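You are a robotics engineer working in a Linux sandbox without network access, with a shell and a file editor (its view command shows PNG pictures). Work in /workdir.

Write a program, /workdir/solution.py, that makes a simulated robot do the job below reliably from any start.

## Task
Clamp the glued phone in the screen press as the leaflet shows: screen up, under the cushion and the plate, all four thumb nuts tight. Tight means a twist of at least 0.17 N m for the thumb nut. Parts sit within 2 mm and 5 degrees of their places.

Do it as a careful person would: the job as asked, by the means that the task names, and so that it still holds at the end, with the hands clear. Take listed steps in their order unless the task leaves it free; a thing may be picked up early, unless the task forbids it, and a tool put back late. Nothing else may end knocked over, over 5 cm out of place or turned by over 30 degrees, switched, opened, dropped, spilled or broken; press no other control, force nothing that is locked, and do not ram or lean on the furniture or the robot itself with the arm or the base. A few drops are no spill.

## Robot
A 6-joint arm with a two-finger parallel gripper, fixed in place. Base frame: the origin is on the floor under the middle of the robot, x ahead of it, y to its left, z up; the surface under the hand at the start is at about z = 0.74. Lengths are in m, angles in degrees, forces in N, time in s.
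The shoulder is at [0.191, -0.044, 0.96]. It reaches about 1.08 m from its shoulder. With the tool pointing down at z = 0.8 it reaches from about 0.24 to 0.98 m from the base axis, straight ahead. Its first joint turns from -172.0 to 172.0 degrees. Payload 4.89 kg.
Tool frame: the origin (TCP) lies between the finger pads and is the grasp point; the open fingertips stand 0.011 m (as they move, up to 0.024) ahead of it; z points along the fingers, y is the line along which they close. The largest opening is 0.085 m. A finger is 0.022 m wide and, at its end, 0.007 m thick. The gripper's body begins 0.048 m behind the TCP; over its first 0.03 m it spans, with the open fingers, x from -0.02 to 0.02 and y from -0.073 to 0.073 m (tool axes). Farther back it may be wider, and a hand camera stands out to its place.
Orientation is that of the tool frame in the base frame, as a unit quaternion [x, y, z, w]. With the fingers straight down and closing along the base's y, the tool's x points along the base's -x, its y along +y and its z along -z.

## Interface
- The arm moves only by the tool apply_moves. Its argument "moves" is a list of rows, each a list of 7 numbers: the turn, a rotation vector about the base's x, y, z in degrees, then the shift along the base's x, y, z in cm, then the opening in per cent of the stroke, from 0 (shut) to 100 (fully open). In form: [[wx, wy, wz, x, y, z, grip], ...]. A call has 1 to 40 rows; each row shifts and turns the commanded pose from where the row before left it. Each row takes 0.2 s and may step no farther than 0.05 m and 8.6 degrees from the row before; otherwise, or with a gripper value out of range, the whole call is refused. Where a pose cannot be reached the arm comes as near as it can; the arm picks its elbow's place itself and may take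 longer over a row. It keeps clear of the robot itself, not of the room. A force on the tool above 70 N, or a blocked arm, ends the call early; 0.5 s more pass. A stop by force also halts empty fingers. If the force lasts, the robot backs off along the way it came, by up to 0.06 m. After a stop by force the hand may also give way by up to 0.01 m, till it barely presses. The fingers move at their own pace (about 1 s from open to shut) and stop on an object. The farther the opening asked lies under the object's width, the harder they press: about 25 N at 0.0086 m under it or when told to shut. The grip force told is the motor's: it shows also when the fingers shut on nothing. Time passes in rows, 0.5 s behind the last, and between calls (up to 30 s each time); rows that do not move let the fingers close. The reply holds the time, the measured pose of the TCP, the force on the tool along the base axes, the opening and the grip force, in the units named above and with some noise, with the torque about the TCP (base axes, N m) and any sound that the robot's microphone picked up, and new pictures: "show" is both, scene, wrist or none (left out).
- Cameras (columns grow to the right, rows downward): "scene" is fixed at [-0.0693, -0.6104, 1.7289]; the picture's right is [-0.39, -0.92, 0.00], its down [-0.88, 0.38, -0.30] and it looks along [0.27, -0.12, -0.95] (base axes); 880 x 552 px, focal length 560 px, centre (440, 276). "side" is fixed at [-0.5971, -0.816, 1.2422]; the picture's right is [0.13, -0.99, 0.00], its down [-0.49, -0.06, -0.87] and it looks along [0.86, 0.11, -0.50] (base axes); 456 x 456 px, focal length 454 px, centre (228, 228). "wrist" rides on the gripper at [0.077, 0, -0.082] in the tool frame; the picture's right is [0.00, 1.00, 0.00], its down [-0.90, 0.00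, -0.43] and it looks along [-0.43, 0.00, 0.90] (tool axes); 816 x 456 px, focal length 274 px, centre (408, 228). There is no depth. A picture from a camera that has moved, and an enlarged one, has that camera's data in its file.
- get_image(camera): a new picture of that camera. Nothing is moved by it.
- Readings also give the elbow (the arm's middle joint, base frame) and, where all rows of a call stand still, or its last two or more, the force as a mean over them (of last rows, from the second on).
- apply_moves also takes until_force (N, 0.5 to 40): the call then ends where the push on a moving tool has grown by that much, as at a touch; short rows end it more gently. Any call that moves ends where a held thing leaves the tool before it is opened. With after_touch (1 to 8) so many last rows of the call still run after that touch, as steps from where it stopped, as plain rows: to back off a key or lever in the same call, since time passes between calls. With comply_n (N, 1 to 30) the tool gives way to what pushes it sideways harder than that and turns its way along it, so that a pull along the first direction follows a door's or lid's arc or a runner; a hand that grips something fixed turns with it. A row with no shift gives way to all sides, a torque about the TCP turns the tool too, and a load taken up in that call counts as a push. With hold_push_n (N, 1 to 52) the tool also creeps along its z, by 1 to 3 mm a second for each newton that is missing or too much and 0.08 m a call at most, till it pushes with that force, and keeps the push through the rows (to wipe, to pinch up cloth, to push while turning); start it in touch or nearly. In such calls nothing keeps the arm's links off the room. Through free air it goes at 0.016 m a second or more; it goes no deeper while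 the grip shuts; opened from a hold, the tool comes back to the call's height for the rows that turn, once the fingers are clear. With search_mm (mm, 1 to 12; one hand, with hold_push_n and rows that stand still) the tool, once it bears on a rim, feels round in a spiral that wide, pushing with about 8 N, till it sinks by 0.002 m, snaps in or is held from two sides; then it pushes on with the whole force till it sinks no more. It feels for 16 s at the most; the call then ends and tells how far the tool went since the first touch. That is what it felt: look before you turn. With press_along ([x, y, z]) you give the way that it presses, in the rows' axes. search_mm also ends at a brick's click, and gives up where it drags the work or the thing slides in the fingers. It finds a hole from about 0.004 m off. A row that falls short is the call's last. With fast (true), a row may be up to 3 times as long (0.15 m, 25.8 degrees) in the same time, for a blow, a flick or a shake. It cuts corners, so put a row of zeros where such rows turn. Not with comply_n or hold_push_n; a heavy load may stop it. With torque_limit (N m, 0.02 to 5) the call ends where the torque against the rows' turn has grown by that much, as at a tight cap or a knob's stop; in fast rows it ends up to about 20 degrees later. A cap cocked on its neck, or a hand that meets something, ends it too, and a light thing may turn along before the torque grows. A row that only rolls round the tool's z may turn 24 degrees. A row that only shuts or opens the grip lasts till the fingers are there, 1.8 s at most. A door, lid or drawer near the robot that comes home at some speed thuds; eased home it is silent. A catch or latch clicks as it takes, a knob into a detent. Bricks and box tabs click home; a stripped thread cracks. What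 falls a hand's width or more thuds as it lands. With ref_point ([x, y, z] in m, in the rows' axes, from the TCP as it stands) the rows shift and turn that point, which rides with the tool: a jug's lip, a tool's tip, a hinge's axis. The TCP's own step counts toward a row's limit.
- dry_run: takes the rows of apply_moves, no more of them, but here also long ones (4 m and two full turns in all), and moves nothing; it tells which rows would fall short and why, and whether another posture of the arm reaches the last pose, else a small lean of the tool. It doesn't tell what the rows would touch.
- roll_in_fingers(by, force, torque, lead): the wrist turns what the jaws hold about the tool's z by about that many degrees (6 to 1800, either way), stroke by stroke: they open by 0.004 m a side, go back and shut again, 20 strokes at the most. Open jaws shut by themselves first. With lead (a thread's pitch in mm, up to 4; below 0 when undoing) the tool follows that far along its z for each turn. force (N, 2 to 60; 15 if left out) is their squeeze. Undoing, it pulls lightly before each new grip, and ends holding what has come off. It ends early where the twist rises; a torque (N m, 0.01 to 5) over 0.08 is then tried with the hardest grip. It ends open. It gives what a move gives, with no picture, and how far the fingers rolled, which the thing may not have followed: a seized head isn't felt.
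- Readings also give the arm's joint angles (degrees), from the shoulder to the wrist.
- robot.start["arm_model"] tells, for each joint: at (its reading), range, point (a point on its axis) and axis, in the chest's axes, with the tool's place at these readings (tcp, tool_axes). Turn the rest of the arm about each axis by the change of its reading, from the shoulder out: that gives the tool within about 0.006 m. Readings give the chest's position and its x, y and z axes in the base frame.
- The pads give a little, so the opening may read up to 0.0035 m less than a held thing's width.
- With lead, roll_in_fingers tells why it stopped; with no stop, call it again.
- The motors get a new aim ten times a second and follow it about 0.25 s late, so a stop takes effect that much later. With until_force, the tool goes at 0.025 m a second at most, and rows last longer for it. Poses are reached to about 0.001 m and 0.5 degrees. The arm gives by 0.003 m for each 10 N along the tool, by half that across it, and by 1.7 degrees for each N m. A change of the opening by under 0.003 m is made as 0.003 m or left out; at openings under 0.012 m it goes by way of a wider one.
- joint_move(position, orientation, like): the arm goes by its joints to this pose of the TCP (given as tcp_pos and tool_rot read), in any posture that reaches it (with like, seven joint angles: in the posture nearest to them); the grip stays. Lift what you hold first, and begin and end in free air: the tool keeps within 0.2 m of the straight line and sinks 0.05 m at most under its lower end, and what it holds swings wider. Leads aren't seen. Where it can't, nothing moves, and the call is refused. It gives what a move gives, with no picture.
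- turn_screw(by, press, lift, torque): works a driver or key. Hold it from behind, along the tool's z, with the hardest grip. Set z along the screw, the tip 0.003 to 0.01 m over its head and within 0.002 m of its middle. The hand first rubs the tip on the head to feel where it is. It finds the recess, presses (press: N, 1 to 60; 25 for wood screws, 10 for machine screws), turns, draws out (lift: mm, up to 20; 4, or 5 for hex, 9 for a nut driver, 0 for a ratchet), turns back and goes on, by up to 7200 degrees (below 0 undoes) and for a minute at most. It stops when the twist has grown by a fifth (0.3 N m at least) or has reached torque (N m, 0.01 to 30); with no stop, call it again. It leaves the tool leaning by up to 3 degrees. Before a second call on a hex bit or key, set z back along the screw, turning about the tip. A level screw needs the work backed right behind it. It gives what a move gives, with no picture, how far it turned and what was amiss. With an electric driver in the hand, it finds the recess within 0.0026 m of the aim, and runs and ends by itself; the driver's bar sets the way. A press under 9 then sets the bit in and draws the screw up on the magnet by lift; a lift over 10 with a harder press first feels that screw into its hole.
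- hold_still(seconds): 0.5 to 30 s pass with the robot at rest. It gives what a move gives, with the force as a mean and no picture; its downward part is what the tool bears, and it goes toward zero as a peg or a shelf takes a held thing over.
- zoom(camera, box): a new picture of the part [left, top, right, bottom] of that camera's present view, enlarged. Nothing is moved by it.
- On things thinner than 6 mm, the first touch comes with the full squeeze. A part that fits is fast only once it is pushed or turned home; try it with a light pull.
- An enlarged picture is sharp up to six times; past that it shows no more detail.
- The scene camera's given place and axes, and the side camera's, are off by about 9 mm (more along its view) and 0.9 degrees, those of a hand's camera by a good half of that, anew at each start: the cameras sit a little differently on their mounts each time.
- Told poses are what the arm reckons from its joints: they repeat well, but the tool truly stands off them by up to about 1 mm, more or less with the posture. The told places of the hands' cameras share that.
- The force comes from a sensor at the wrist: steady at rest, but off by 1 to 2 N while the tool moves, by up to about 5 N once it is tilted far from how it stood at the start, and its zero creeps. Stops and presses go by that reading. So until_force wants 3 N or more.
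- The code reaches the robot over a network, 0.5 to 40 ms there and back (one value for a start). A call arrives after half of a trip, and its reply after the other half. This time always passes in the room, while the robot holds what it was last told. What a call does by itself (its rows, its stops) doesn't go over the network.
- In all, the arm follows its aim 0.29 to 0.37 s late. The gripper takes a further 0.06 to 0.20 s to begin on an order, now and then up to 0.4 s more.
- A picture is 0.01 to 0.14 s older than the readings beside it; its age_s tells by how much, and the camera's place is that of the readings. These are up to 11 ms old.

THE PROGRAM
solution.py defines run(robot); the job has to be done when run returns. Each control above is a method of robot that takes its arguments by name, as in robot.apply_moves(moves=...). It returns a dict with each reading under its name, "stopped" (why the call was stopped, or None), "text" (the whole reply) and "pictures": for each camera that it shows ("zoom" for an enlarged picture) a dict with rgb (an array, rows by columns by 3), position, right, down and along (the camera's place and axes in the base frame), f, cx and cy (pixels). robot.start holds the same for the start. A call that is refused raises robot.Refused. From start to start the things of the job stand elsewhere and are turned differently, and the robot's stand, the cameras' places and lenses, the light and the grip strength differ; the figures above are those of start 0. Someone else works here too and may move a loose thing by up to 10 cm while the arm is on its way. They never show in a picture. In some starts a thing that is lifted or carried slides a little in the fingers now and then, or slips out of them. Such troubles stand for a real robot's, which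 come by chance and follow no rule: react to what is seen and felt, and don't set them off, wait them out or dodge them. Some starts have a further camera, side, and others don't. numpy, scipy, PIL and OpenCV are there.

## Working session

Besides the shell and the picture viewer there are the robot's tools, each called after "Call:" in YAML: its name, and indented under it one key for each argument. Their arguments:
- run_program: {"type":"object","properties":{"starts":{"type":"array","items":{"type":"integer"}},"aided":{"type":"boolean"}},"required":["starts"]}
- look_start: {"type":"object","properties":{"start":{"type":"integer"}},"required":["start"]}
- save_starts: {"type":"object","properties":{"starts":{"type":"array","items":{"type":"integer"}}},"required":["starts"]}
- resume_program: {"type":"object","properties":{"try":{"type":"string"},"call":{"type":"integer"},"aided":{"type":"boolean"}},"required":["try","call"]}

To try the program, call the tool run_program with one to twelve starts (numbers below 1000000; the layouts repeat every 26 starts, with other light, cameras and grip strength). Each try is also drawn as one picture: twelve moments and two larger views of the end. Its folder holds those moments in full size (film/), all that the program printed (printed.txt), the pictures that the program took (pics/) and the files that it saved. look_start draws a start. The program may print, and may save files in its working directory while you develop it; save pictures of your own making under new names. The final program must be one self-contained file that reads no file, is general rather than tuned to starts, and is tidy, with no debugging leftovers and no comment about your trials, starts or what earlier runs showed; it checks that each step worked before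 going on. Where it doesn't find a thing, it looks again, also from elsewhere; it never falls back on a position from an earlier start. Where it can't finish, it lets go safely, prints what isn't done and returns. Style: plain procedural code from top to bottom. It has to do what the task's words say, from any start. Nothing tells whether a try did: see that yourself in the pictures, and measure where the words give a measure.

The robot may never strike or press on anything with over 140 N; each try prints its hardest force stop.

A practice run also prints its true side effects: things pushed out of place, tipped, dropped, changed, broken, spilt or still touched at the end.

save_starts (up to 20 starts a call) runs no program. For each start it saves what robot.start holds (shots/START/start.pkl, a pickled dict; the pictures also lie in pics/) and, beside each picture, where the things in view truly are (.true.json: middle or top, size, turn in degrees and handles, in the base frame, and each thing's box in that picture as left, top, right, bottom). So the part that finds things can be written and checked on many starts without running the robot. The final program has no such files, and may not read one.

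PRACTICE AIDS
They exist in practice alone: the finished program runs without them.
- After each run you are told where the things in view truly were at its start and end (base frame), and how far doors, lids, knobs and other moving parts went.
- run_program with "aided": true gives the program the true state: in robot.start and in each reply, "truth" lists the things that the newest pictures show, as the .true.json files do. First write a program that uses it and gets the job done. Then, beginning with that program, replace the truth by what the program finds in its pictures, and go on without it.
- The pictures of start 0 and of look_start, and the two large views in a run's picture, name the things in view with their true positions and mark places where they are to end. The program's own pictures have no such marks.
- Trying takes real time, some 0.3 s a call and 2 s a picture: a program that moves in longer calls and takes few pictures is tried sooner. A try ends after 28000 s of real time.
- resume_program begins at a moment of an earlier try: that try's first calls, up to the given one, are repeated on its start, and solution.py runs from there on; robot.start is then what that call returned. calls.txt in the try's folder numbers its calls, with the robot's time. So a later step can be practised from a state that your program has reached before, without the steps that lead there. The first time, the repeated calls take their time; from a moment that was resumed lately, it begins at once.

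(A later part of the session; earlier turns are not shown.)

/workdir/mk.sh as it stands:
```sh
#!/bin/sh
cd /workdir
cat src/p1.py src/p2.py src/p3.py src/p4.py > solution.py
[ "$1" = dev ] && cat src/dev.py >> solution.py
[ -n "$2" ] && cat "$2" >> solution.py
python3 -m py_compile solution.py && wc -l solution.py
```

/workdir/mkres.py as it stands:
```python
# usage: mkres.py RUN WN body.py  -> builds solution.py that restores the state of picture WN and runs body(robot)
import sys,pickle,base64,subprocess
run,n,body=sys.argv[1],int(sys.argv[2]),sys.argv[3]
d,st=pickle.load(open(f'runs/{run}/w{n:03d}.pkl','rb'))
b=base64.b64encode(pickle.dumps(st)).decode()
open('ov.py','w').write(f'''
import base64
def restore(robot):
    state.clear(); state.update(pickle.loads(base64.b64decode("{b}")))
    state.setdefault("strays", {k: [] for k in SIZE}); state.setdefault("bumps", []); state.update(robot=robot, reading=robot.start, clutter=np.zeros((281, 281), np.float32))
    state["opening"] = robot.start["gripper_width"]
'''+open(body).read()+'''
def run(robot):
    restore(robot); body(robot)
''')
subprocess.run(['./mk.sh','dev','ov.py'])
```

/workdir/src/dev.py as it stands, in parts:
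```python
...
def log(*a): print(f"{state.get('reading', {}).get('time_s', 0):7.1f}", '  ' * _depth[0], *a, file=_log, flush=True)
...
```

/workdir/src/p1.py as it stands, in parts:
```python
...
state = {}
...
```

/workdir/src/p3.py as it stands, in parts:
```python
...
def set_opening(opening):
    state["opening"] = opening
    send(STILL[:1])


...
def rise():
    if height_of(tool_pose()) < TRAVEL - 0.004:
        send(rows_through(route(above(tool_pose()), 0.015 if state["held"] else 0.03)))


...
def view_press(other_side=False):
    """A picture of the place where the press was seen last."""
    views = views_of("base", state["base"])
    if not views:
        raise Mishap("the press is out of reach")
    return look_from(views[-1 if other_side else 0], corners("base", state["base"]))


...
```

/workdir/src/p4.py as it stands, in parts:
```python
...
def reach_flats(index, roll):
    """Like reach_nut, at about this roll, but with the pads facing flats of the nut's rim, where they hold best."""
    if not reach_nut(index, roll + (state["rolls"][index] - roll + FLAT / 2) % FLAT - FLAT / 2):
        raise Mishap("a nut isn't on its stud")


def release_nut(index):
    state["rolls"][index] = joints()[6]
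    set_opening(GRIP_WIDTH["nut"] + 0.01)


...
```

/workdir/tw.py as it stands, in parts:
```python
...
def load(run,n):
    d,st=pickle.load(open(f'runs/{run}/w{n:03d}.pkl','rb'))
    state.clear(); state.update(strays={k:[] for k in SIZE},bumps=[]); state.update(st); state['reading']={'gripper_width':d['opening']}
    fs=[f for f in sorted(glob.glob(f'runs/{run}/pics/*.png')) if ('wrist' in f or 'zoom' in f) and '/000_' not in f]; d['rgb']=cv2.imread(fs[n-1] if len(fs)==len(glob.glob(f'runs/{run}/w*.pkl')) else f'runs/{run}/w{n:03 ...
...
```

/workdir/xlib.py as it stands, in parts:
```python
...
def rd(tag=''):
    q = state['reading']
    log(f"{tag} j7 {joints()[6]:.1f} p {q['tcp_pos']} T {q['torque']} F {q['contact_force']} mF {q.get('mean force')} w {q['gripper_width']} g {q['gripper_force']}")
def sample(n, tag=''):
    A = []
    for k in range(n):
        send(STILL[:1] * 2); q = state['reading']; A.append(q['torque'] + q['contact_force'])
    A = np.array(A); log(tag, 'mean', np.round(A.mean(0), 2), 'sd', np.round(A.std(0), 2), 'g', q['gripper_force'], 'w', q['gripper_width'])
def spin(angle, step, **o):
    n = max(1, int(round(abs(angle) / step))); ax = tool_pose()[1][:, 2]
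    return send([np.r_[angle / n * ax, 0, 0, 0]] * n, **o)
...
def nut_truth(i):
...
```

Call:
run_program:
  starts: [52,104,156,208,234,79,131,157,138,164,102,182]

```text
start 52: the program ran to its end; ended at 20 s after 5 calls; force stops 0; side effects: none; picture: runs/031_start52/film.png
truly, at the start (base frame, m): press base middle [0.237, -0.769, 0.767], turned 128.0 degrees; glued phone middle [-0.11, -0.728, 0.745], turned -29.0 degrees; press cushion middle [0.06, -0.854, 0.744], turned 14.0 degrees; press plate middle [0.345, -0.649, 0.756], turned 150.0 degrees; thumb nut middle [0.515, -0.644, 0.747], turned -112.0 degrees; thumb nut middle [0.378, -0.523, 0.747], turned -102.0 degrees; thumb nut middle [0.195, -0.878, 0.747], turned 98.0 degrees; thumb nut middle [0.071, -0.646, 0.747], turned 103.0 degrees
truly, at the end (base frame, m): press base middle [0.237, -0.769, 0.767], turned 128.0 degrees; glued phone middle [-0.11, -0.728, 0.745], turned -29.0 degrees; press cushion middle [0.06, -0.854, 0.744], turned 14.0 degrees; press plate middle [0.345, -0.649, 0.756], turned 150.0 degrees; thumb nut middle [0.515, -0.644, 0.747], turned -112.0 degrees; thumb nut middle [0.378, -0.523, 0.747], turned -102.0 degrees; thumb nut middle [0.195, -0.878, 0.747], turned 98.0 degrees; thumb nut middle [0.071, -0.646, 0.747], turned 103.0 degrees; new keypad middle [0.451, -0.437, 0.757], turned -135.0 degrees
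[-111.     8.6    0.    96.4  105.    89.9 -111. ] -> [-84.8 -10.    0.  100.   90.   90.2   0.1] 19.9

start 104: the program ran to its end; ended at 21 s after 5 calls; force stops 0; side effects: none; picture: runs/031_start104/film.png
truly, at the start (base frame, m): press base middle [0.237, -0.769, 0.767], turned 128.0 degrees; glued phone middle [-0.11, -0.728, 0.745], turned -29.0 degrees; press cushion middle [0.06, -0.854, 0.744], turned 14.0 degrees; press plate middle [0.345, -0.649, 0.756], turned 150.0 degrees; thumb nut middle [0.515, -0.644, 0.747], turned -112.0 degrees; thumb nut middle [0.378, -0.523, 0.747], turned -102.0 degrees; thumb nut middle [0.195, -0.878, 0.747], turned 98.0 degrees; thumb nut middle [0.071, -0.646, 0.747], turned 103.0 degrees
truly, at the end (base frame, m): press base middle [0.237, -0.769, 0.767], turned 128.0 degrees; glued phone middle [-0.11, -0.728, 0.745], turned -29.0 degrees; press cushion middle [0.06, -0.854, 0.744], turned 14.0 degrees; press plate middle [0.345, -0.649, 0.756], turned 150.0 degrees; thumb nut middle [0.515, -0.644, 0.747], turned -112.0 degrees; thumb nut middle [0.378, -0.523, 0.747], turned -102.0 degrees; thumb nut middle [0.195, -0.878, 0.747], turned 98.0 degrees; thumb nut middle [0.071, -0.646, 0.747], turned 103.0 degrees; new keypad middle [0.451, -0.437, 0.757], turned -135.0 degrees
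[-113.2    8.9    0.    92.1  100.9   90.  -113.2] -> [-84.9 -10.    0.   99.9  89.9  90.2   0.1] 20.5

start 156: the program ran to its end; ended at 23 s after 6 calls; force stops 0; side effects: none; picture: runs/031_start156/film.png
truly, at the start (base frame, m): press base middle [0.237, -0.769, 0.767], turned 128.0 degrees; glued phone middle [-0.11, -0.728, 0.745], turned -29.0 degrees; press cushion middle [0.06, -0.854, 0.744], turned 14.0 degrees; press plate middle [0.345, -0.649, 0.756], turned 150.0 degrees; thumb nut middle [0.515, -0.644, 0.747], turned -112.0 degrees; thumb nut middle [0.378, -0.523, 0.747], turned -102.0 degrees; thumb nut middle [0.195, -0.878, 0.747], turned 98.0 degrees; thumb nut middle [0.071, -0.646, 0.747], turned 103.0 degrees
truly, at the end (base frame, m): press base middle [0.237, -0.769, 0.767], turned 128.0 degrees; glued phone middle [-0.11, -0.728, 0.745], turned -29.0 degrees; press cushion middle [0.06, -0.854, 0.744], turned 14.0 degrees; press plate middle [0.345, -0.649, 0.756], turned 150.0 degrees; thumb nut middle [0.515, -0.644, 0.747], turned -112.0 degrees; thumb nut middle [0.378, -0.523, 0.747], turned -102.0 degrees; thumb nut middle [0.195, -0.878, 0.747], turned 98.0 degrees; thumb nut middle [0.071, -0.646, 0.747], turned 103.0 degrees; new keypad middle [0.451, -0.437, 0.757], turned -135.0 degrees
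[-116.8   42.7    0.    49.8   92.5   90.1 -116.8] -> [-85.1  -9.9   0.  100.   90.1  90.   -0.1] 23.0

start 208: the program ran to its end; ended at 22 s after 6 calls; force stops 0; side effects: none; picture: runs/031_start208/film.png
truly, at the start (base frame, m): press base middle [0.237, -0.769, 0.767], turned 128.0 degrees; glued phone middle [-0.11, -0.728, 0.745], turned -29.0 degrees; press cushion middle [0.06, -0.854, 0.744], turned 14.0 degrees; press plate middle [0.345, -0.649, 0.756], turned 150.0 degrees; thumb nut middle [0.515, -0.644, 0.747], turned -112.0 degrees; thumb nut middle [0.378, -0.523, 0.747], turned -102.0 degrees; thumb nut middle [0.195, -0.878, 0.747], turned 98.0 degrees; thumb nut middle [0.071, -0.646, 0.747], turned 103.0 degrees
truly, at the end (base frame, m): press base middle [0.237, -0.769, 0.767], turned 128.0 degrees; glued phone middle [-0.11, -0.728, 0.745], turned -29.0 degrees; press cushion middle [0.06, -0.854, 0.744], turned 14.0 degrees; press plate middle [0.345, -0.649, 0.756], turned 150.0 degrees; thumb nut middle [0.515, -0.644, 0.747], turned -112.0 degrees; thumb nut middle [0.378, -0.523, 0.747], turned -102.0 degrees; thumb nut middle [0.195, -0.878, 0.747], turned 98.0 degrees; thumb nut middle [0.071, -0.646, 0.747], turned 103.0 degrees; new keypad middle [0.451, -0.437, 0.757], turned -135.0 degrees
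[-113.5   42.5    0.    54.2   96.7   90.  -113.5] -> [-85.1 -10.    0.   99.9  89.7  89.8  -0.3] 21.6

start 234: the program ran to its end; ended at 22 s after 6 calls; force stops 0; side effects: none; picture: runs/031_start234/film.png
truly, at the start (base frame, m): press base middle [0.237, -0.769, 0.767], turned 128.0 degrees; glued phone middle [-0.11, -0.728, 0.745], turned -29.0 degrees; press cushion middle [0.06, -0.854, 0.744], turned 14.0 degrees; press plate middle [0.345, -0.649, 0.756], turned 150.0 degrees; thumb nut middle [0.515, -0.644, 0.747], turned -112.0 degrees; thumb nut middle [0.378, -0.523, 0.747], turned -102.0 degrees; thumb nut middle [0.195, -0.878, 0.747], turned 98.0 degrees; thumb nut middle [0.071, -0.646, 0.747], turned 103.0 degrees
truly, at the end (base frame, m): press base middle [0.237, -0.769, 0.767], turned 128.0 degrees; glued phone middle [-0.11, -0.728, 0.745], turned -29.0 degrees; press cushion middle [0.06, -0.854, 0.744], turned 14.0 degrees; press plate middle [0.345, -0.649, 0.756], turned 150.0 degrees; thumb nut middle [0.515, -0.644, 0.747], turned -112.0 degrees; thumb nut middle [0.378, -0.523, 0.747], turned -102.0 degrees; thumb nut middle [0.195, -0.878, 0.747], turned 98.0 degrees; thumb nut middle [0.071, -0.646, 0.747], turned 103.0 degrees; new keypad middle [0.451, -0.437, 0.757], turned -135.0 degrees
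[-117.2   42.7    0.    48.4   91.1   90.  -117.2] -> [-84.8  -9.9   0.   99.9  89.9  90.3   0.1] 22.3

start 79: the program ran to its end; ended at 22 s after 6 calls; force stops 0; side effects: none; picture: runs/031_start79/film.png
truly, at the start (base frame, m): press base middle [0.111, -0.688, 0.767], turned 65.0 degrees; glued phone middle [-0.06, -0.835, 0.745], turned -102.0 degrees; press cushion middle [0.095, -0.94, 0.744], turned -154.0 degrees; press plate middle [0.221, -0.475, 0.756], turned 173.0 degrees; thumb nut middle [0.181, -0.821, 0.747], turned 16.0 degrees; thumb nut middle [0.341, -0.713, 0.747], turned -130.0 degrees; thumb nut middle [0.27, -0.819, 0.747], turned 62.0 degrees; thumb nut middle [0.312, -0.852, 0.747], turned 48.0 degrees
truly, at the end (base frame, m): press base middle [0.111, -0.688, 0.767], turned 65.0 degrees; glued phone middle [-0.06, -0.835, 0.745], turned -102.0 degrees; press cushion middle [0.095, -0.94, 0.744], turned -154.0 degrees; press plate middle [0.221, -0.475, 0.756], turned 173.0 degrees; thumb nut middle [0.181, -0.821, 0.747], turned 16.0 degrees; thumb nut middle [0.341, -0.713, 0.747], turned -130.0 degrees; thumb nut middle [0.27, -0.819, 0.747], turned 62.0 degrees; thumb nut middle [0.312, -0.852, 0.747], turned 48.0 degrees; new keypad middle [0.451, -0.437, 0.757], turned -135.0 degrees
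[-113.8   42.3    0.    52.6   94.9   90.  -113.8] -> [-84.9 -10.    0.  100.   90.   90.3   0.3] 22.5

start 131: the program ran to its end; ended at 20 s after 5 calls; force stops 0; side effects: none; picture: runs/031_start131/film.png
truly, at the start (base frame, m): press base middle [0.111, -0.688, 0.767], turned 65.0 degrees; glued phone middle [-0.06, -0.835, 0.745], turned -102.0 degrees; press cushion middle [0.095, -0.94, 0.744], turned -154.0 degrees; press plate middle [0.221, -0.475, 0.756], turned 173.0 degrees; thumb nut middle [0.181, -0.821, 0.747], turned 16.0 degrees; thumb nut middle [0.341, -0.713, 0.747], turned -130.0 degrees; thumb nut middle [0.27, -0.819, 0.747], turned 62.0 degrees; thumb nut middle [0.312, -0.852, 0.747], turned 48.0 degrees
truly, at the end (base frame, m): press base middle [0.111, -0.688, 0.767], turned 65.0 degrees; glued phone middle [-0.06, -0.835, 0.745], turned -102.0 degrees; press cushion middle [0.095, -0.94, 0.744], turned -154.0 degrees; press plate middle [0.221, -0.475, 0.756], turned 173.0 degrees; thumb nut middle [0.181, -0.821, 0.747], turned 16.0 degrees; thumb nut middle [0.341, -0.713, 0.747], turned -130.0 degrees; thumb nut middle [0.27, -0.819, 0.747], turned 62.0 degrees; thumb nut middle [0.312, -0.852, 0.747], turned 48.0 degrees; new keypad middle [0.451, -0.437, 0.757], turned -135.0 degrees
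[-112.6   12.1    0.   100.7  112.9   90.  -112.6] -> [-84.9 -10.1   0.  100.1  90.2  90.1   0. ] 20.1

start 157: the program ran to its end; ended at 23 s after 6 calls; force stops 0; side effects: none; picture: runs/031_start157/film.png
truly, at the start (base frame, m): press base middle [0.111, -0.688, 0.767], turned 65.0 degrees; glued phone middle [-0.06, -0.835, 0.745], turned -102.0 degrees; press cushion middle [0.095, -0.94, 0.744], turned -154.0 degrees; press plate middle [0.221, -0.475, 0.756], turned 173.0 degrees; thumb nut middle [0.181, -0.821, 0.747], turned 16.0 degrees; thumb nut middle [0.341, -0.713, 0.747], turned -130.0 degrees; thumb nut middle [0.27, -0.819, 0.747], turned 62.0 degrees; thumb nut middle [0.312, -0.852, 0.747], turned 48.0 degrees
truly, at the end (base frame, m): press base middle [0.111, -0.688, 0.767], turned 65.0 degrees; glued phone middle [-0.06, -0.835, 0.745], turned -102.0 degrees; press cushion middle [0.095, -0.94, 0.744], turned -154.0 degrees; press plate middle [0.221, -0.475, 0.756], turned 173.0 degrees; thumb nut middle [0.181, -0.821, 0.747], turned 16.0 degrees; thumb nut middle [0.341, -0.713, 0.747], turned -130.0 degrees; thumb nut middle [0.27, -0.819, 0.747], turned 62.0 degrees; thumb nut middle [0.312, -0.852, 0.747], turned 48.0 degrees; new keypad middle [0.451, -0.437, 0.757], turned -135.0 degrees
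[-120.    44.4    0.    35.5   79.9   90.  -120. ] -> [-85.1  -9.9   0.  100.   89.9  89.8  -0.1] 23.4

start 138: the program ran to its end; ended at 21 s after 5 calls; force stops 0; side effects: none; picture: runs/031_start138/film.png
truly, at the start (base frame, m): press base middle [0.346, -0.739, 0.767], turned -58.0 degrees; glued phone middle [-0.08, -0.809, 0.745], turned 11.0 degrees; press cushion middle [0.097, -0.867, 0.744], turned -59.0 degrees; press plate middle [0.114, -0.648, 0.756], turned -173.0 degrees; thumb nut middle [0.218, -0.767, 0.747], turned -126.0 degrees; thumb nut middle [0.447, -0.601, 0.747], turned 131.0 degrees; thumb nut middle [0.274, -0.89, 0.747], turned 144.0 degrees; thumb nut middle [0.189, -0.854, 0.747], turned 43.0 degrees
truly, at the end (base frame, m): press base middle [0.346, -0.739, 0.767], turned -58.0 degrees; glued phone middle [-0.08, -0.809, 0.745], turned 11.0 degrees; press cushion middle [0.097, -0.867, 0.744], turned -59.0 degrees; press plate middle [0.114, -0.648, 0.756], turned -173.0 degrees; thumb nut middle [0.218, -0.767, 0.747], turned -126.0 degrees; thumb nut middle [0.447, -0.601, 0.747], turned 131.0 degrees; thumb nut middle [0.274, -0.89, 0.747], turned 144.0 degrees; thumb nut middle [0.189, -0.854, 0.747], turned 43.0 degrees; new keypad middle [0.451, -0.437, 0.757], turned -135.0 degrees
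[-113.8   12.3    0.    89.5  101.9   90.  -113.8] -> [-85.  -10.    0.   99.9  89.8  89.8   0. ] 20.5

start 164: the program ran to its end; ended at 22 s after 6 calls; force stops 0; side effects: none; picture: runs/031_start164/film.png
truly, at the start (base frame, m): press base middle [0.346, -0.739, 0.767], turned -58.0 degrees; glued phone middle [-0.08, -0.809, 0.745], turned 11.0 degrees; press cushion middle [0.097, -0.867, 0.744], turned -59.0 degrees; press plate middle [0.114, -0.648, 0.756], turned -173.0 degrees; thumb nut middle [0.218, -0.767, 0.747], turned -126.0 degrees; thumb nut middle [0.447, -0.601, 0.747], turned 131.0 degrees; thumb nut middle [0.274, -0.89, 0.747], turned 144.0 degrees; thumb nut middle [0.189, -0.854, 0.747], turned 43.0 degrees
truly, at the end (base frame, m): press base middle [0.346, -0.739, 0.767], turned -58.0 degrees; glued phone middle [-0.08, -0.809, 0.745], turned 11.0 degrees; press cushion middle [0.097, -0.867, 0.744], turned -59.0 degrees; press plate middle [0.114, -0.648, 0.756], turned -173.0 degrees; thumb nut middle [0.218, -0.767, 0.747], turned -126.0 degrees; thumb nut middle [0.447, -0.601, 0.747], turned 131.0 degrees; thumb nut middle [0.274, -0.89, 0.747], turned 144.0 degrees; thumb nut middle [0.189, -0.854, 0.747], turned 43.0 degrees; new keypad middle [0.451, -0.437, 0.757], turned -135.0 degrees
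[-112.9   41.9    0.    49.1   91.    90.  -112.9] -> [-84.8 -10.    0.  100.   90.   90.3   0.3] 22.0

start 102: the program ran to its end; ended at 22 s after 6 calls; force stops 0; side effects: none; picture: runs/031_start102/film.png
truly, at the start (base frame, m): press base middle [0.138, -0.774, 0.767], turned -135.0 degrees; glued phone middle [-0.044, -0.744, 0.745], turned -120.0 degrees; press cushion middle [0.021, -0.878, 0.744], turned -38.0 degrees; press plate middle [0.253, -0.543, 0.756], turned -71.0 degrees; thumb nut middle [0.23, -0.851, 0.747], turned 0.0 degrees; thumb nut middle [0.484, -0.648, 0.747], turned 57.0 degrees; thumb nut middle [0.364, -0.672, 0.747], turned 73.0 degrees; thumb nut middle [0.081, -0.685, 0.747], turned 125.0 degrees
truly, at the end (base frame, m): press base middle [0.138, -0.774, 0.767], turned -135.0 degrees; glued phone middle [-0.044, -0.744, 0.745], turned -120.0 degrees; press cushion middle [0.021, -0.878, 0.744], turned -38.0 degrees; press plate middle [0.253, -0.543, 0.756], turned -71.0 degrees; thumb nut middle [0.23, -0.851, 0.747], turned 0.0 degrees; thumb nut middle [0.484, -0.648, 0.747], turned 57.0 degrees; thumb nut middle [0.364, -0.672, 0.747], turned 73.0 degrees; thumb nut middle [0.081, -0.685, 0.747], turned 125.0 degrees; new keypad middle [0.451, -0.437, 0.757], turned -135.0 degrees
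[-119.3   44.1    0.    55.3   99.5   90.  -119.3] -> [-84.9 -10.    0.  100.   90.1  90.2   0.2] 22.0

start 182: the program ran to its end; ended at 29 s after 10 calls; force stops 0; side effects: none; picture: runs/031_start182/film.png
truly, at the start (base frame, m): press base middle [0.237, -0.769, 0.767], turned 128.0 degrees; glued phone middle [-0.11, -0.728, 0.745], turned -29.0 degrees; press cushion middle [0.06, -0.854, 0.744], turned 14.0 degrees; press plate middle [0.345, -0.649, 0.756], turned 150.0 degrees; thumb nut middle [0.515, -0.644, 0.747], turned -112.0 degrees; thumb nut middle [0.378, -0.523, 0.747], turned -102.0 degrees; thumb nut middle [0.195, -0.878, 0.747], turned 98.0 degrees; thumb nut middle [0.071, -0.646, 0.747], turned 103.0 degrees
truly, at the end (base frame, m): press base middle [0.237, -0.769, 0.767], turned 128.0 degrees; glued phone middle [-0.11, -0.728, 0.745], turned -29.0 degrees; press cushion middle [0.06, -0.854, 0.744], turned 14.0 degrees; press plate middle [0.345, -0.649, 0.756], turned 150.0 degrees; thumb nut middle [0.515, -0.644, 0.747], turned -112.0 degrees; thumb nut middle [0.378, -0.523, 0.747], turned -102.0 degrees; thumb nut middle [0.195, -0.878, 0.747], turned 98.0 degrees; thumb nut middle [0.071, -0.646, 0.747], turned 103.0 degrees; new keypad middle [0.451, -0.437, 0.757], turned -135.0 degrees
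[ 82.1 -91.9   0.   82.5  -9.4  90.   82.1] -> [-85.1 -10.    0.   99.9  89.7  89.8  -0.4] 28.6
```

```bash
cd /workdir && ls *.py | tr '\n' ' '; cat xlib.py 2>/dev/null | head -60; python3 -c "
import json;d=json.load(open('shots/10/pics/000_scene.true.json'));print(json.dumps(d)[:900])"
```

```text
an1.py b30.py b31.py b32.py ba.py ba2.py ba3.py ba4.py bench1.py cs.py devlib.py e1.py e2.py e3.py e30.py e31.py e32.py e33.py e4.py e40.py e41.py e42.py e43.py e44.py e5.py e50.py e51.py ed.py mkres.py ov.py r2.py rect.py solution.py stress.py stress2.py survey.py survey2.py t1.py t10.py t11.py t12.py t13.py t14.py t15.py t16.py t17.py t18.py t19.py t2.py t20.py t21.py t22.py t23.py t24.py t25.py t26.py t27.py t28.py t29.py t3.py t30.py t31.py t32.py t33.py t34.py t35.py t36.py t37.py t4.py t40.py t41.py t5.py t6.py t7.py t8.py t9.py tw.py x1.py x2.py x3.py x4.py x5.py x6.py xlib.py def yaws(tag=''):
    t = state['robot'].get_image(camera='wrist').get('truth')
    items = t if isinstance(t, list) else t.get('things', t)
    out = ['   .'] * 4; extra = ''
    for it in items:
        if 'nut' in it['name']:
            for i in range(4):
                if state['studs'][i] is not None and apart(it['centre'], state['studs'][i]) < .02: out[i] = f"{it['yaw']:4.0f}"
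        if 'base' in it['name']: extra += f" base {it['centre'][:2]} {it['yaw']}"
    log('YAW', tag, *out, extra)
def rd(tag=''):
    q = state['reading']
    log(f"{tag} j7 {joints()[6]:.1f} p {q['tcp_pos']} T {q['torque']} F {q['contact_force']} mF {q.get('mean force')} w {q['gripper_width']} g {q['gripper_force']}")
def sample(n, tag=''):
    A = []
    for k in range(n):
        send(STILL[:1] * 2); q = state['reading']; A.append(q['torque'] + q['contact_force'])
    A = np.array(A); log(tag, 'mean', np.round(A.mean(0), 2), 'sd', np.round(A.std(0), 2), 'g', q['gripper_force'], 'w', q['gripper_width'])
def spin(angle, step, **o):
    n = max(1, int(round(abs(angle) / step))); ax = tool_pose()[1][:, 2]
    return send([np.r_[angle / n * ax, 0, 0, 0]] * n, **o)
def regrip(i, roll=None):
    set_opening(0.031)
    if roll is not None: send(roll_rows(roll - joints()[6]))
    set_opening(0.0)
def nut_truth(i):
    t = state['robot'].get_image(camera='wrist').get('truth')
    items = t if isinstance(t, list) else t.get('things', t)
    ys = [None] * 4
    for it in items:
        if 'nut' in it['name']:
            for k in range(4):
                if apart(it['centre'], state['studs'][k]) < .02: ys[k] = it['yaw']
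    return ys
def at_nut(i, tips, roll):
    set_opening(0.036); send(roll_rows(roll - joints()[6]))
    go(over_stud(i, SEAT['nut'] + tips - 0.0035, roll))
{"time_s": 0.0, "things": [{"name": "press base", "centre": [0.818, -0.01, 0.767], "size": [0.18, 0.112, 0.053], "yaw": -4.0, "tilt": 0, "foot_top_z": [0.74, 0.793], "box": [421, 330, 528, 421]}, {"name": "glued phone", "centre": [0.539, -0.056, 0.745], "size": [0.136, 0.059, 0.01], "yaw": -38.0, "tilt": 0, "foot_top_z": [0.74, 0.75], "box": [544, 269, 612, 305]}, {"name": "press cushion", "centre": [0.876, -0.24, 0.744], "size": [0.136, 0.059, 0.009], "yaw": 18.0, "tilt": 0, "foot_top_z": [0.74, 0.749], "box": [359, 261, 423, 325]}, {"name": "press plate", "centre": [1.064, -0.018, 0.756], "size": [0.172, 0.112, 0.032], "yaw": 19.0, "tilt": 0, "foot_top_z": [0.74, 0.772], "box": [305, 382, 411, 496]}, {"name": "thumb nut", "centre": [0.793, -0.141, 0.747], "size": [0.025, 0.025, 0.015], "yaw": -123.0, "tilt": 0, "foot_top_z": [0.74, 0.755], "box": [444, 305, 457, 318]}, {"name": "thumb 
```

```bash
cd /workdir && cat xlib.py > x7.py && cat >> x7.py <<'P'

def body(robot):
    state["opening"] = 0.035
    log('keys', [k for k in robot.start.keys()])
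    for i in (1, 0):
        reach_flats(i, -60)
        log('truth', nut_truth(i)); rd('open')
        set_opening(0.0); rd('shut'); sample(3)
        for k in range(22):
            spin(3, 3); rd(f'roll {3*k+3}')
        log(state['reading']['text'][:600])
        release_nut(i); log('truth', nut_truth(i))
    for i in (2, 3):
        reach_flats(i, -60)
        log('truth', nut_truth(i)); rd('open')
        state['reading'] = robot.roll_in_fingers(by=60, force=60, torque=0.25, lead=1); log(state['reading']['text'][:900]); rd('after')
        log('truth', nut_truth(i))
    rise()
P
python3 mkres.py 028_start62 106 x7.py
```

```text
Traceback (most recent call last):
  File "/workdir/mkres.py", line 10, in <module>
    state.setdefault("strays", {k: [] for k in SIZE}); state.setdefault("bumps", []); state.update(robot=robot, reading=robot.start, clutter=np.zeros((281, 281), np.float32))
                                ^
NameError: name 'k' is not defined
```

Call:
resume_program:
  try: "028_start62"
  call: 757
  aided: true

```text
start 62: the program crashed; ended at 1463 s after 0 calls; force stops 0; side effects: none; picture: runs/032_start62/film.png
truly, at the start (base frame, m): press base middle [0.818, -0.01, 0.767], turned -4.0 degrees; glued phone middle [0.539, -0.056, 0.745], turned -38.0 degrees; press cushion middle [0.876, -0.241, 0.744], turned 18.0 degrees; press plate middle [1.064, -0.018, 0.756], turned 19.0 degrees; thumb nut middle [0.792, -0.141, 0.747], turned -123.0 degrees; thumb nut middle [1.041, -0.178, 0.747], turned 170.0 degrees; thumb nut middle [0.87, -0.115, 0.747], turned -74.0 degrees; thumb nut middle [0.69, -0.075, 0.747], turned 101.0 degrees
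truly, at the end (base frame, m): press base middle [0.817, -0.009, 0.767], turned -4.0 degrees; glued phone middle [0.817, -0.009, 0.762], turned 175.0 degrees; press cushion middle [0.818, -0.009, 0.771], turned -5.0 degrees; press plate middle [0.818, -0.008, 0.792], turned 176.0 degrees; thumb nut middle [0.886, -0.058, 0.791], turned -43.0 degrees; thumb nut middle [0.742, -0.048, 0.791], turned -179.0 degrees; thumb nut middle [0.892, 0.029, 0.791], turned -33.0 degrees; thumb nut middle [0.749, 0.04, 0.791], turned 178.0 degrees
Traceback (most recent call last):
  File "solution.py", line 1672, in run
    begin(robot); j=joints(); attempt(survey); print(j, '->', joints(), state['reading']['time_s'])
    ~~~~~^^^^^^^
  File "solution.py", line 1579, in begin
    wrist = picture_from(start["pictures"]["wrist"])
                         ~~~~~~~~~~~~~~~~~^^^^^^^^^
KeyError: 'wrist'
```

```bash
cd /workdir && sed -i 's/{k: \[\] for k in SIZE}/{{k: [] for k in SIZE}}/' mkres.py && python3 mkres.py 028_start62 106 x7.py
```

```text
1733 solution.py
```

Call:
resume_program:
  try: "028_start62"
  call: 757
  aided: true

```text
start 62: the program ran to its end; ended at 1561 s after 85 calls; force stops 0; side effects: none; picture: runs/033_start62/film.png
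truly, at the start (base frame, m): press base middle [0.818, -0.01, 0.767], turned -4.0 degrees; glued phone middle [0.539, -0.056, 0.745], turned -38.0 degrees; press cushion middle [0.876, -0.241, 0.744], turned 18.0 degrees; press plate middle [1.064, -0.018, 0.756], turned 19.0 degrees; thumb nut middle [0.792, -0.141, 0.747], turned -123.0 degrees; thumb nut middle [1.041, -0.178, 0.747], turned 170.0 degrees; thumb nut middle [0.87, -0.115, 0.747], turned -74.0 degrees; thumb nut middle [0.69, -0.075, 0.747], turned 101.0 degrees
truly, at the end (base frame, m): press base middle [0.817, -0.009, 0.767], turned -5.0 degrees; glued phone middle [0.817, -0.009, 0.762], turned 175.0 degrees; press cushion middle [0.817, -0.01, 0.771], turned -5.0 degrees; press plate middle [0.817, -0.009, 0.792], turned 175.0 degrees; thumb nut middle [0.885, -0.059, 0.791], turned -43.0 degrees; thumb nut middle [0.741, -0.047, 0.791], turned -169.0 degrees; thumb nut middle [0.892, 0.029, 0.791], turned -30.0 degrees; thumb nut middle [0.749, 0.041, 0.791], turned 179.0 degrees
```

```bash
cd /workdir && grep -v -E "^ *[0-9.]* *(fit|sightings)" runs/033_start62/log.txt | grep -v -E " go |reach_nut|<- True" | sed 's/mF None//' | cut -c1-700
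```

```text
 1462.9  keys ['stopped', 'text', 'time_s', 'tcp_pos', 'tool_rot', 'contact_force', 'mean force', 'torque', 'gripper_width', 'gripper_force', 'joint angles', 'elbow', "joints allow a turn about the tool's z of", 'chest position', 'chest axes', 'truth', 'pictures', 'arm_model']
 1472.5    send 7 {'until_force': 4.0} (0.7418,-0.0479,0.8111 y-140.4 t0.1) F [0.5, 0.6, 0.0] w 0.0384 
 1472.5  truth [-33.0, -174.0, -43.0, 179.0]
 1472.5  open j7 -54.8 p [0.7418, -0.0479, 0.8111] T [-0.06, 0.08, 0.03] F [0.5, 0.6, 0.0]  w 0.0384 g 0.1
 1473.8  shut j7 -55.1 p [0.7418, -0.0478, 0.8111] T [0.04, 0.08, 0.04] F [0.7, 1.3, -0.2] mF [0.53, 0.95, 0.29] w 0.025 g 21.8
 1477.0   mean [0.05 0.09 0.07 1.2  1.53 0.17] sd [0.01 0.01 0.   0.36 0.17 0.12] g 21.8 w 0.025
 1478.1  roll 3 j7 -52.0 p [0.7418, -0.0477, 0.811] T [0.0, 0.06, -0.01] F [-0.4, 0.7, 0.7]  w 0.025 g 21.9
 1479.0  roll 6 j7 -49.3 p [0.7418, -0.0477, 0.811] T [-0.01, 0.0, 0.04] F [-0.5, 0.6, 0.9]  w 0.025 g 21.5
 1479.8  roll 9 j7 -46.1 p [0.7418, -0.0478, 0.8109] T [-0.02, 0.07, 0.03] F [2.6, 0.5, 0.1]  w 0.025 g 22.0
 1480.7  roll 12 j7 -43.3 p [0.7418, -0.0478, 0.8109] T [-0.03, 0.06, 0.05] F [2.1, 0.3, 0.0]  w 0.025 g 22.0
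 1481.6  roll 15 j7 -39.9 p [0.7418, -0.0477, 0.8108] T [-0.1, 0.08, 0.08] F [-2.1, 1.0, 5.4]  w 0.025 g 20.8
 1482.4  roll 18 j7 -37.4 p [0.7418, -0.0477, 0.8107] T [-0.04, 0.08, 0.04] F [-1.7, 1.1, 6.0]  w 0.025 g 22.1
 1483.3  roll 21 j7 -34.3 p [0.7418, -0.0478, 0.8107] T [0.08, 0.04, 0.08] F [0.1, -0.2, 1.4]  w 0.025 g 21.7
 1484.2  roll 24 j7 -31.3 p [0.7418, -0.0478, 0.8106] T [-0.04, 0.06, 0.01] F [-0.2, 0.6, -0.1]  w 0.025 g 21.6
 1485.0  roll 27 j7 -28.1 p [0.7418, -0.0478, 0.8106] T [-0.19, 0.08, 0.03] F [-0.2, 1.2, 1.7]  w 0.025 g 22.1
 1485.9  roll 30 j7 -25.4 p [0.7419, -0.0479, 0.8105] T [0.04, 0.06, 0.06] F [0.8, -0.7, -0.1]  w 0.025 g 21.6
 1486.8  roll 33 j7 -22.3 p [0.7419, -0.0479, 0.8104] T [-0.07, -0.03, 0.04] F [1.3, -0.4, -0.3]  w 0.025 g 21.8
 1487.6  roll 36 j7 -19.1 p [0.7418, -0.0479, 0.8104] T [-0.03, 0.14, 0.05] F [-1.5, 0.8, 3.0]  w 0.025 g 21.8
 1488.5  roll 39 j7 -16.3 p [0.7418, -0.0479, 0.8104] T [-0.22, 0.12, 0.01] F [-0.9, 0.8, -0.2]  w 0.025 g 21.3
 1489.4  roll 42 j7 -13.1 p [0.7418, -0.0479, 0.8104] T [-0.02, 0.07, 0.06] F [-1.9, 0.6, 2.7]  w 0.025 g 22.0
 1490.2  roll 45 j7 -10.3 p [0.7417, -0.0479, 0.8103] T [0.01, 0.0, 0.0] F [0.6, 0.0, 0.0]  w 0.025 g 22.2
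 1491.1  roll 48 j7 -7.0 p [0.7415, -0.0478, 0.8106] T [-0.04, 0.02, 0.03] F [0.9, 0.5, 0.1]  w 0.0243 g 22.2
 1492.0  roll 51 j7 -4.1 p [0.7415, -0.0478, 0.8106] T [-0.11, 0.11, 0.04] F [-2.3, 1.1, 5.1]  w 0.0243 g 21.6
 1492.9  roll 54 j7 -1.4 p [0.7414, -0.0478, 0.8105] T [0.06, 0.03, 0.05] F [-0.6, -0.4, -0.2]  w 0.024 g 22.1
 1493.7  roll 57 j7 1.8 p [0.7414, -0.0477, 0.8105] T [-0.18, 0.1, 0.07] F [-0.1, 1.4, -0.4]  w 0.024 g 21.3
 1494.6  roll 60 j7 4.6 p [0.7414, -0.0476, 0.8104] T [-0.21, 0.13, 0.05] F [0.9, 0.7, -0.1]  w 0.0243 g 21.4
 1495.5  roll 63 j7 7.8 p [0.7413, -0.0475, 0.8103] T [0.0, -0.01, 0.04] F [-0.1, 1.0, 0.1]  w 0.0243 g 21.7
 1496.3  roll 66 j7 10.9 p [0.7412, -0.0473, 0.8102] T [-0.16, 0.11, 0.1] F [-0.4, 1.8, -0.1]  w 0.0243 g 22.0
 1496.3  time_s: 1496.3
tcp_pos: [0.7412, -0.0473, 0.8102]
tool_rot: [0.228, 0.974, 0.001, 0.0]
contact_force: [-0.4, 1.8, -0.1]
torque: [-0.16, 0.11, 0.1]
gripper_width: 0.0243
gripper_force: 22.0
joint angles: [-15.3, 38.0, 0.0, 90.3, 128.3, 89.9, 10.9]
elbow: [0.314, -0.0619, 1.2948]
joints allow a turn about the tool's z of: [160.0, -180.0]
chest position: [-0.0001, 0.0001, 0.9599]
chest axes: [[1.0, 0.0, 0.0001], [0.0, 1.0, 0.0], [-0.0001, 0.0, 1.0]]
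 1497.4  truth [-32.0, 143.0, -43.0, -173.0]
 1505.0    send 7 {'until_force': 4.0} (0.8921,0.0287,0.8115 y-141.0 t0.5) F [0.4, 0.6, 0.2] w 0.0384 
 1505.0  truth [-32.0, 152.0, -43.0, -173.0]
 1505.0  open j7 -46.3 p [0.8921, 0.0287, 0.8115] T [-0.07, 0.05, 0.02] F [0.4, 0.6, 0.2]  w 0.0384 g 0.0
 1506.3  shut j7 -46.5 p [0.892, 0.0289, 0.8114] T [0.01, 0.2, 0.17] F [-4.1, 1.7, 8.5] mF [0.02, 0.85, 1.56] w 0.0243 g 21.0
 1509.5   mean [-0.08  0.    0.13  1.73  1.4  -0.13] sd [0.05 0.05 0.01 0.71 0.29 0.48] g 21.5 w 0.0243
 1510.4  roll 3 j7 -43.7 p [0.8922, 0.0288, 0.8107] T [-0.06, 0.02, 0.13] F [1.5, 0.7, 0.3]  w 0.025 g 21.4
 1511.2  roll 6 j7 -40.6 p [0.8924, 0.0289, 0.8104] T [-0.06, 0.08, 0.06] F [2.6, 1.0, -1.4]  w 0.025 g 22.1
 1512.1  roll 9 j7 -37.5 p [0.8918, 0.0285, 0.8107] T [-0.08, 0.03, 0.03] F [-0.2, 2.6, -0.3]  w 0.025 g 21.9
 1513.0  roll 12 j7 -34.7 p [0.8918, 0.0285, 0.8105] T [-0.13, 0.02, 0.07] F [1.7, 1.2, 0.0]  w 0.025 g 21.8
 1513.9  roll 15 j7 -31.4 p [0.8918, 0.0286, 0.8107] T [0.02, 0.04, 0.02] F [1.3, 0.9, 0.0]  w 0.025 g 21.3
 1514.7  roll 18 j7 -28.1 p [0.8919, 0.0288, 0.8107] T [-0.13, 0.0, 0.04] F [1.7, 0.8, 0.1]  w 0.025 g 21.5
 1515.7  roll 21 j7 -25.4 p [0.8925, 0.029, 0.8104] T [-0.11, 0.06, -0.1] F [-3.8, 2.6, 7.0]  w 0.0243 g 21.6
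 1516.6  roll 24 j7 -22.4 p [0.8922, 0.0289, 0.8106] T [-0.08, 0.04, 0.04] F [1.9, 3.5, 0.1]  w 0.0243 g 21.4
 1517.6  roll 27 j7 -19.6 p [0.8923, 0.0289, 0.8102] T [-0.13, -0.19, 0.1] F [1.3, 1.8, 0.1]  w 0.0243 g 22.2
 1518.5  roll 30 j7 -16.6 p [0.8923, 0.0285, 0.8112] T [-0.09, 0.06, 0.16] F [-0.8, 0.7, 0.4]  w 0.0243 g 21.9
 1519.4  roll 33 j7 -13.6 p [0.8926, 0.0285, 0.8108] T [-0.13, -0.08, 0.11] F [1.7, 1.0, 0.4]  w 0.025 g 21.8
 1520.2  roll 36 j7 -10.5 p [0.8924, 0.0284, 0.8108] T [-0.02, -0.24, 0.09] F [4.1, 1.9, 0.1]  w 0.025 g 21.9
 1521.1  roll 39 j7 -7.4 p [0.8926, 0.0284, 0.8107] T [-0.05, 0.16, 0.01] F [-2.8, 0.3, 4.7]  w 0.025 g 21.9
 1522.0  roll 42 j7 -4.5 p [0.8926, 0.0285, 0.8111] T [-0.17, 0.06, -0.01] F [-1.0, 0.9, 1.0]  w 0.025 g 21.4
 1522.8  roll 45 j7 -1.3 p [0.8927, 0.0285, 0.8112] T [0.01, 0.01, -0.02] F [0.9, 0.3, -0.2]  w 0.025 g 21.5
 1523.7  roll 48 j7 1.5 p [0.8927, 0.0284, 0.8107] T [0.05, 0.04, -0.01] F [1.4, 3.7, 0.2]  w 0.025 g 22.1
 1524.6  roll 51 j7 4.9 p [0.8926, 0.0285, 0.811] T [-0.03, 0.03, -0.08] F [1.0, 2.2, 0.5]  w 0.0243 g 22.1
 1525.5  roll 54 j7 7.7 p [0.8926, 0.0286, 0.8107] T [-0.01, 0.02, 0.0] F [2.9, 2.5, 0.0]  w 0.024 g 21.5
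 1526.3  roll 57 j7 10.2 p [0.8925, 0.0284, 0.8105] T [0.0, -0.05, 0.13] F [2.4, 2.7, 0.1]  w 0.0243 g 21.8
 1527.2  roll 60 j7 13.4 p [0.8928, 0.0282, 0.8109] T [-0.06, -0.01, 0.15] F [1.4, 0.2, -1.9]  w 0.0243 g 22.1
 1528.1  roll 63 j7 16.4 p [0.893, 0.028, 0.811] T [-0.15, 0.04, 0.08] F [-0.8, 0.9, 5.6]  w 0.025 g 21.5
 1528.9  roll 66 j7 19.5 p [0.8925, 0.0283, 0.8112] T [-0.08, 0.06, 0.09] F [-1.6, 0.9, 5.5]  w 0.025 g 21.7
 1528.9  time_s: 1528.9
tcp_pos: [0.8925, 0.0283, 0.8112]
tool_rot: [0.232, 0.973, 0.001, 0.002]
contact_force: [-1.6, 0.9, 5.5]
torque: [-0.08, 0.06, 0.09]
gripper_width: 0.025
gripper_force: 21.7
joint angles: [-7.3, 56.7, 0.0, 54.4, 111.3, 89.9, 19.5]
elbow: [0.4128, -0.0381, 1.1939]
joints allow a turn about the tool's z of: [150.0, -190.0]
chest position: [-0.0001, 0.0001, 0.9599]
chest axes: [[1.0, 0.0, 0.0], [0.0, 1.0, 0.0], [0.0, 0.0, 1.0]]
 1530.0  truth [-31.0, 160.0, -43.0, -172.0]
 1538.0    send 7 {'until_force': 4.0} (0.8852,-0.0586,0.8108 y-122.6 t0.3) F [0.2, 1.1, 0.0] w 0.039 
 1538.0  truth [-31.0, 161.0, -43.0, -172.0]
 1538.0  open j7 -70.9 p [0.8852, -0.0586, 0.8108] T [-0.15, 0.02, 0.05] F [0.2, 1.1, 0.0]  w 0.039 g 0.0
 1544.7  time_s: 1544.7
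tcp_pos: [0.885, -0.0594, 0.8118]
tool_rot: [0.024, 1.0, 0.002, -0.002]
contact_force: [-0.2, 0.4, 0.0]
mean force: [-0.18, 0.23, -0.02]
torque: [-0.06, -0.06, 0.02]
gripper_width: 0.0378
gripper_force: 0.0
joint angles: [-13.5, 56.0, 0.0, 55.5, 111.2, 89.9, -10.8]
elbow: [0.404, -0.0751, 1.1979]
chest position: [-0.0001, 0.0001, 0.9599]
chest axes: [[1.0, 0.0, 0.0], [0.0, 1.0, 0.0], [0.0, 0.0, 1.0]]
fingers rolled: 60.0
strokes: 1
 1544.7  after j7 -10.8 p [0.885, -0.0594, 0.8118] T [-0.06, -0.06, 0.02] F [-0.2, 0.4, 0.0] mF [-0.18, 0.23, -0.02] w 0.0378 g 0.0
 1544.7  truth [-31.0, 170.0, -43.0, -172.0]
 1552.3    send 7 {'until_force': 4.0} (0.7478,0.0408,0.8110 y-113.8 t0.3) F [-0.1, 0.7, 0.4] w 0.0378 
 1552.3  truth [-31.0, 173.0, -43.0, -172.0]
 1552.3  open j7 -73.9 p [0.7478, 0.0408, 0.811] T [-0.08, 0.0, 0.03] F [-0.1, 0.7, 0.4]  w 0.0378 g 0.0
 1559.7  time_s: 1559.7
tcp_pos: [0.7481, 0.0404, 0.8118]
tool_rot: [-0.054, 0.999, -0.002, 0.0]
contact_force: [0.5, 0.5, -0.1]
mean force: [0.2, 0.7, -0.06]
torque: [-0.05, 0.03, 0.03]
gripper_width: 0.0381
gripper_force: 0.1
joint angles: [-7.8, 38.6, 0.0, 88.9, 127.6, 90.2, -13.9]
elbow: [0.3241, -0.0291, 1.292]
chest position: [-0.0001, 0.0001, 0.9599]
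chest axes: [[1.0, 0.0, 0.0], [0.0, 1.0, 0.0], [0.0, 0.0, 1.0]]
fingers rolled: 60.0
strokes: 1
 1559.7  after j7 -13.9 p [0.7481, 0.0404, 0.8118] T [-0.05, 0.03, 0.03] F [0.5, 0.5, -0.1] mF [0.2, 0.7, -0.06] w 0.0381 g 0.1
 1559.7  truth [-30.0, -172.0, -43.0, 179.0]
```

```bash
cd /workdir && cat xlib.py > x8.py && cat >> x8.py <<'P'

def watch(n, dt):
    for k in range(n):
        state['reading'] = state['robot'].hold_still(seconds=dt); log('watch', nut_truth(0))
def body(robot):
    state["opening"] = 0.035
    view_press(); log('truth', nut_truth(0))
    watch(8, 10)
    for r in range(4):
        reach_flats(1, -60); log('truth', nut_truth(0)); rd('open')
        set_opening(0.0); rd('shut')
        for k in range(10):
            spin(6, 6); rd(f'roll {6*k+6}')
        release_nut(1); log('truth', nut_truth(0))
        watch(2, 5)
    view_press()
    watch(4, 10)
P
python3 mkres.py 028_start62 106 x8.py
```

```text
1732 solution.py
```

Call:
resume_program:
  try: "028_start62"
  call: 757
  aided: true

```text
start 62: the program ran to its end; ended at 1719 s after 122 calls; force stops 0; side effects: none; picture: runs/034_start62/film.png
truly, at the start (base frame, m): press base middle [0.818, -0.01, 0.767], turned -4.0 degrees; glued phone middle [0.539, -0.056, 0.745], turned -38.0 degrees; press cushion middle [0.876, -0.241, 0.744], turned 18.0 degrees; press plate middle [1.064, -0.018, 0.756], turned 19.0 degrees; thumb nut middle [0.792, -0.141, 0.747], turned -123.0 degrees; thumb nut middle [1.041, -0.178, 0.747], turned 170.0 degrees; thumb nut middle [0.87, -0.115, 0.747], turned -74.0 degrees; thumb nut middle [0.69, -0.075, 0.747], turned 101.0 degrees
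truly, at the end (base frame, m): press base middle [0.817, -0.008, 0.767], turned -5.0 degrees; glued phone middle [0.817, -0.008, 0.762], turned 174.0 degrees; press cushion middle [0.817, -0.008, 0.771], turned -5.0 degrees; press plate middle [0.817, -0.007, 0.792], turned 175.0 degrees; thumb nut middle [0.884, -0.058, 0.791], turned -43.0 degrees; thumb nut middle [0.741, -0.046, 0.791], turned 133.0 degrees; thumb nut middle [0.892, 0.029, 0.791], turned -32.0 degrees; thumb nut middle [0.749, 0.042, 0.791], turned -169.0 degrees; leaflet middle [0.859, -0.444, 0.873], turned 175.0 degrees
```

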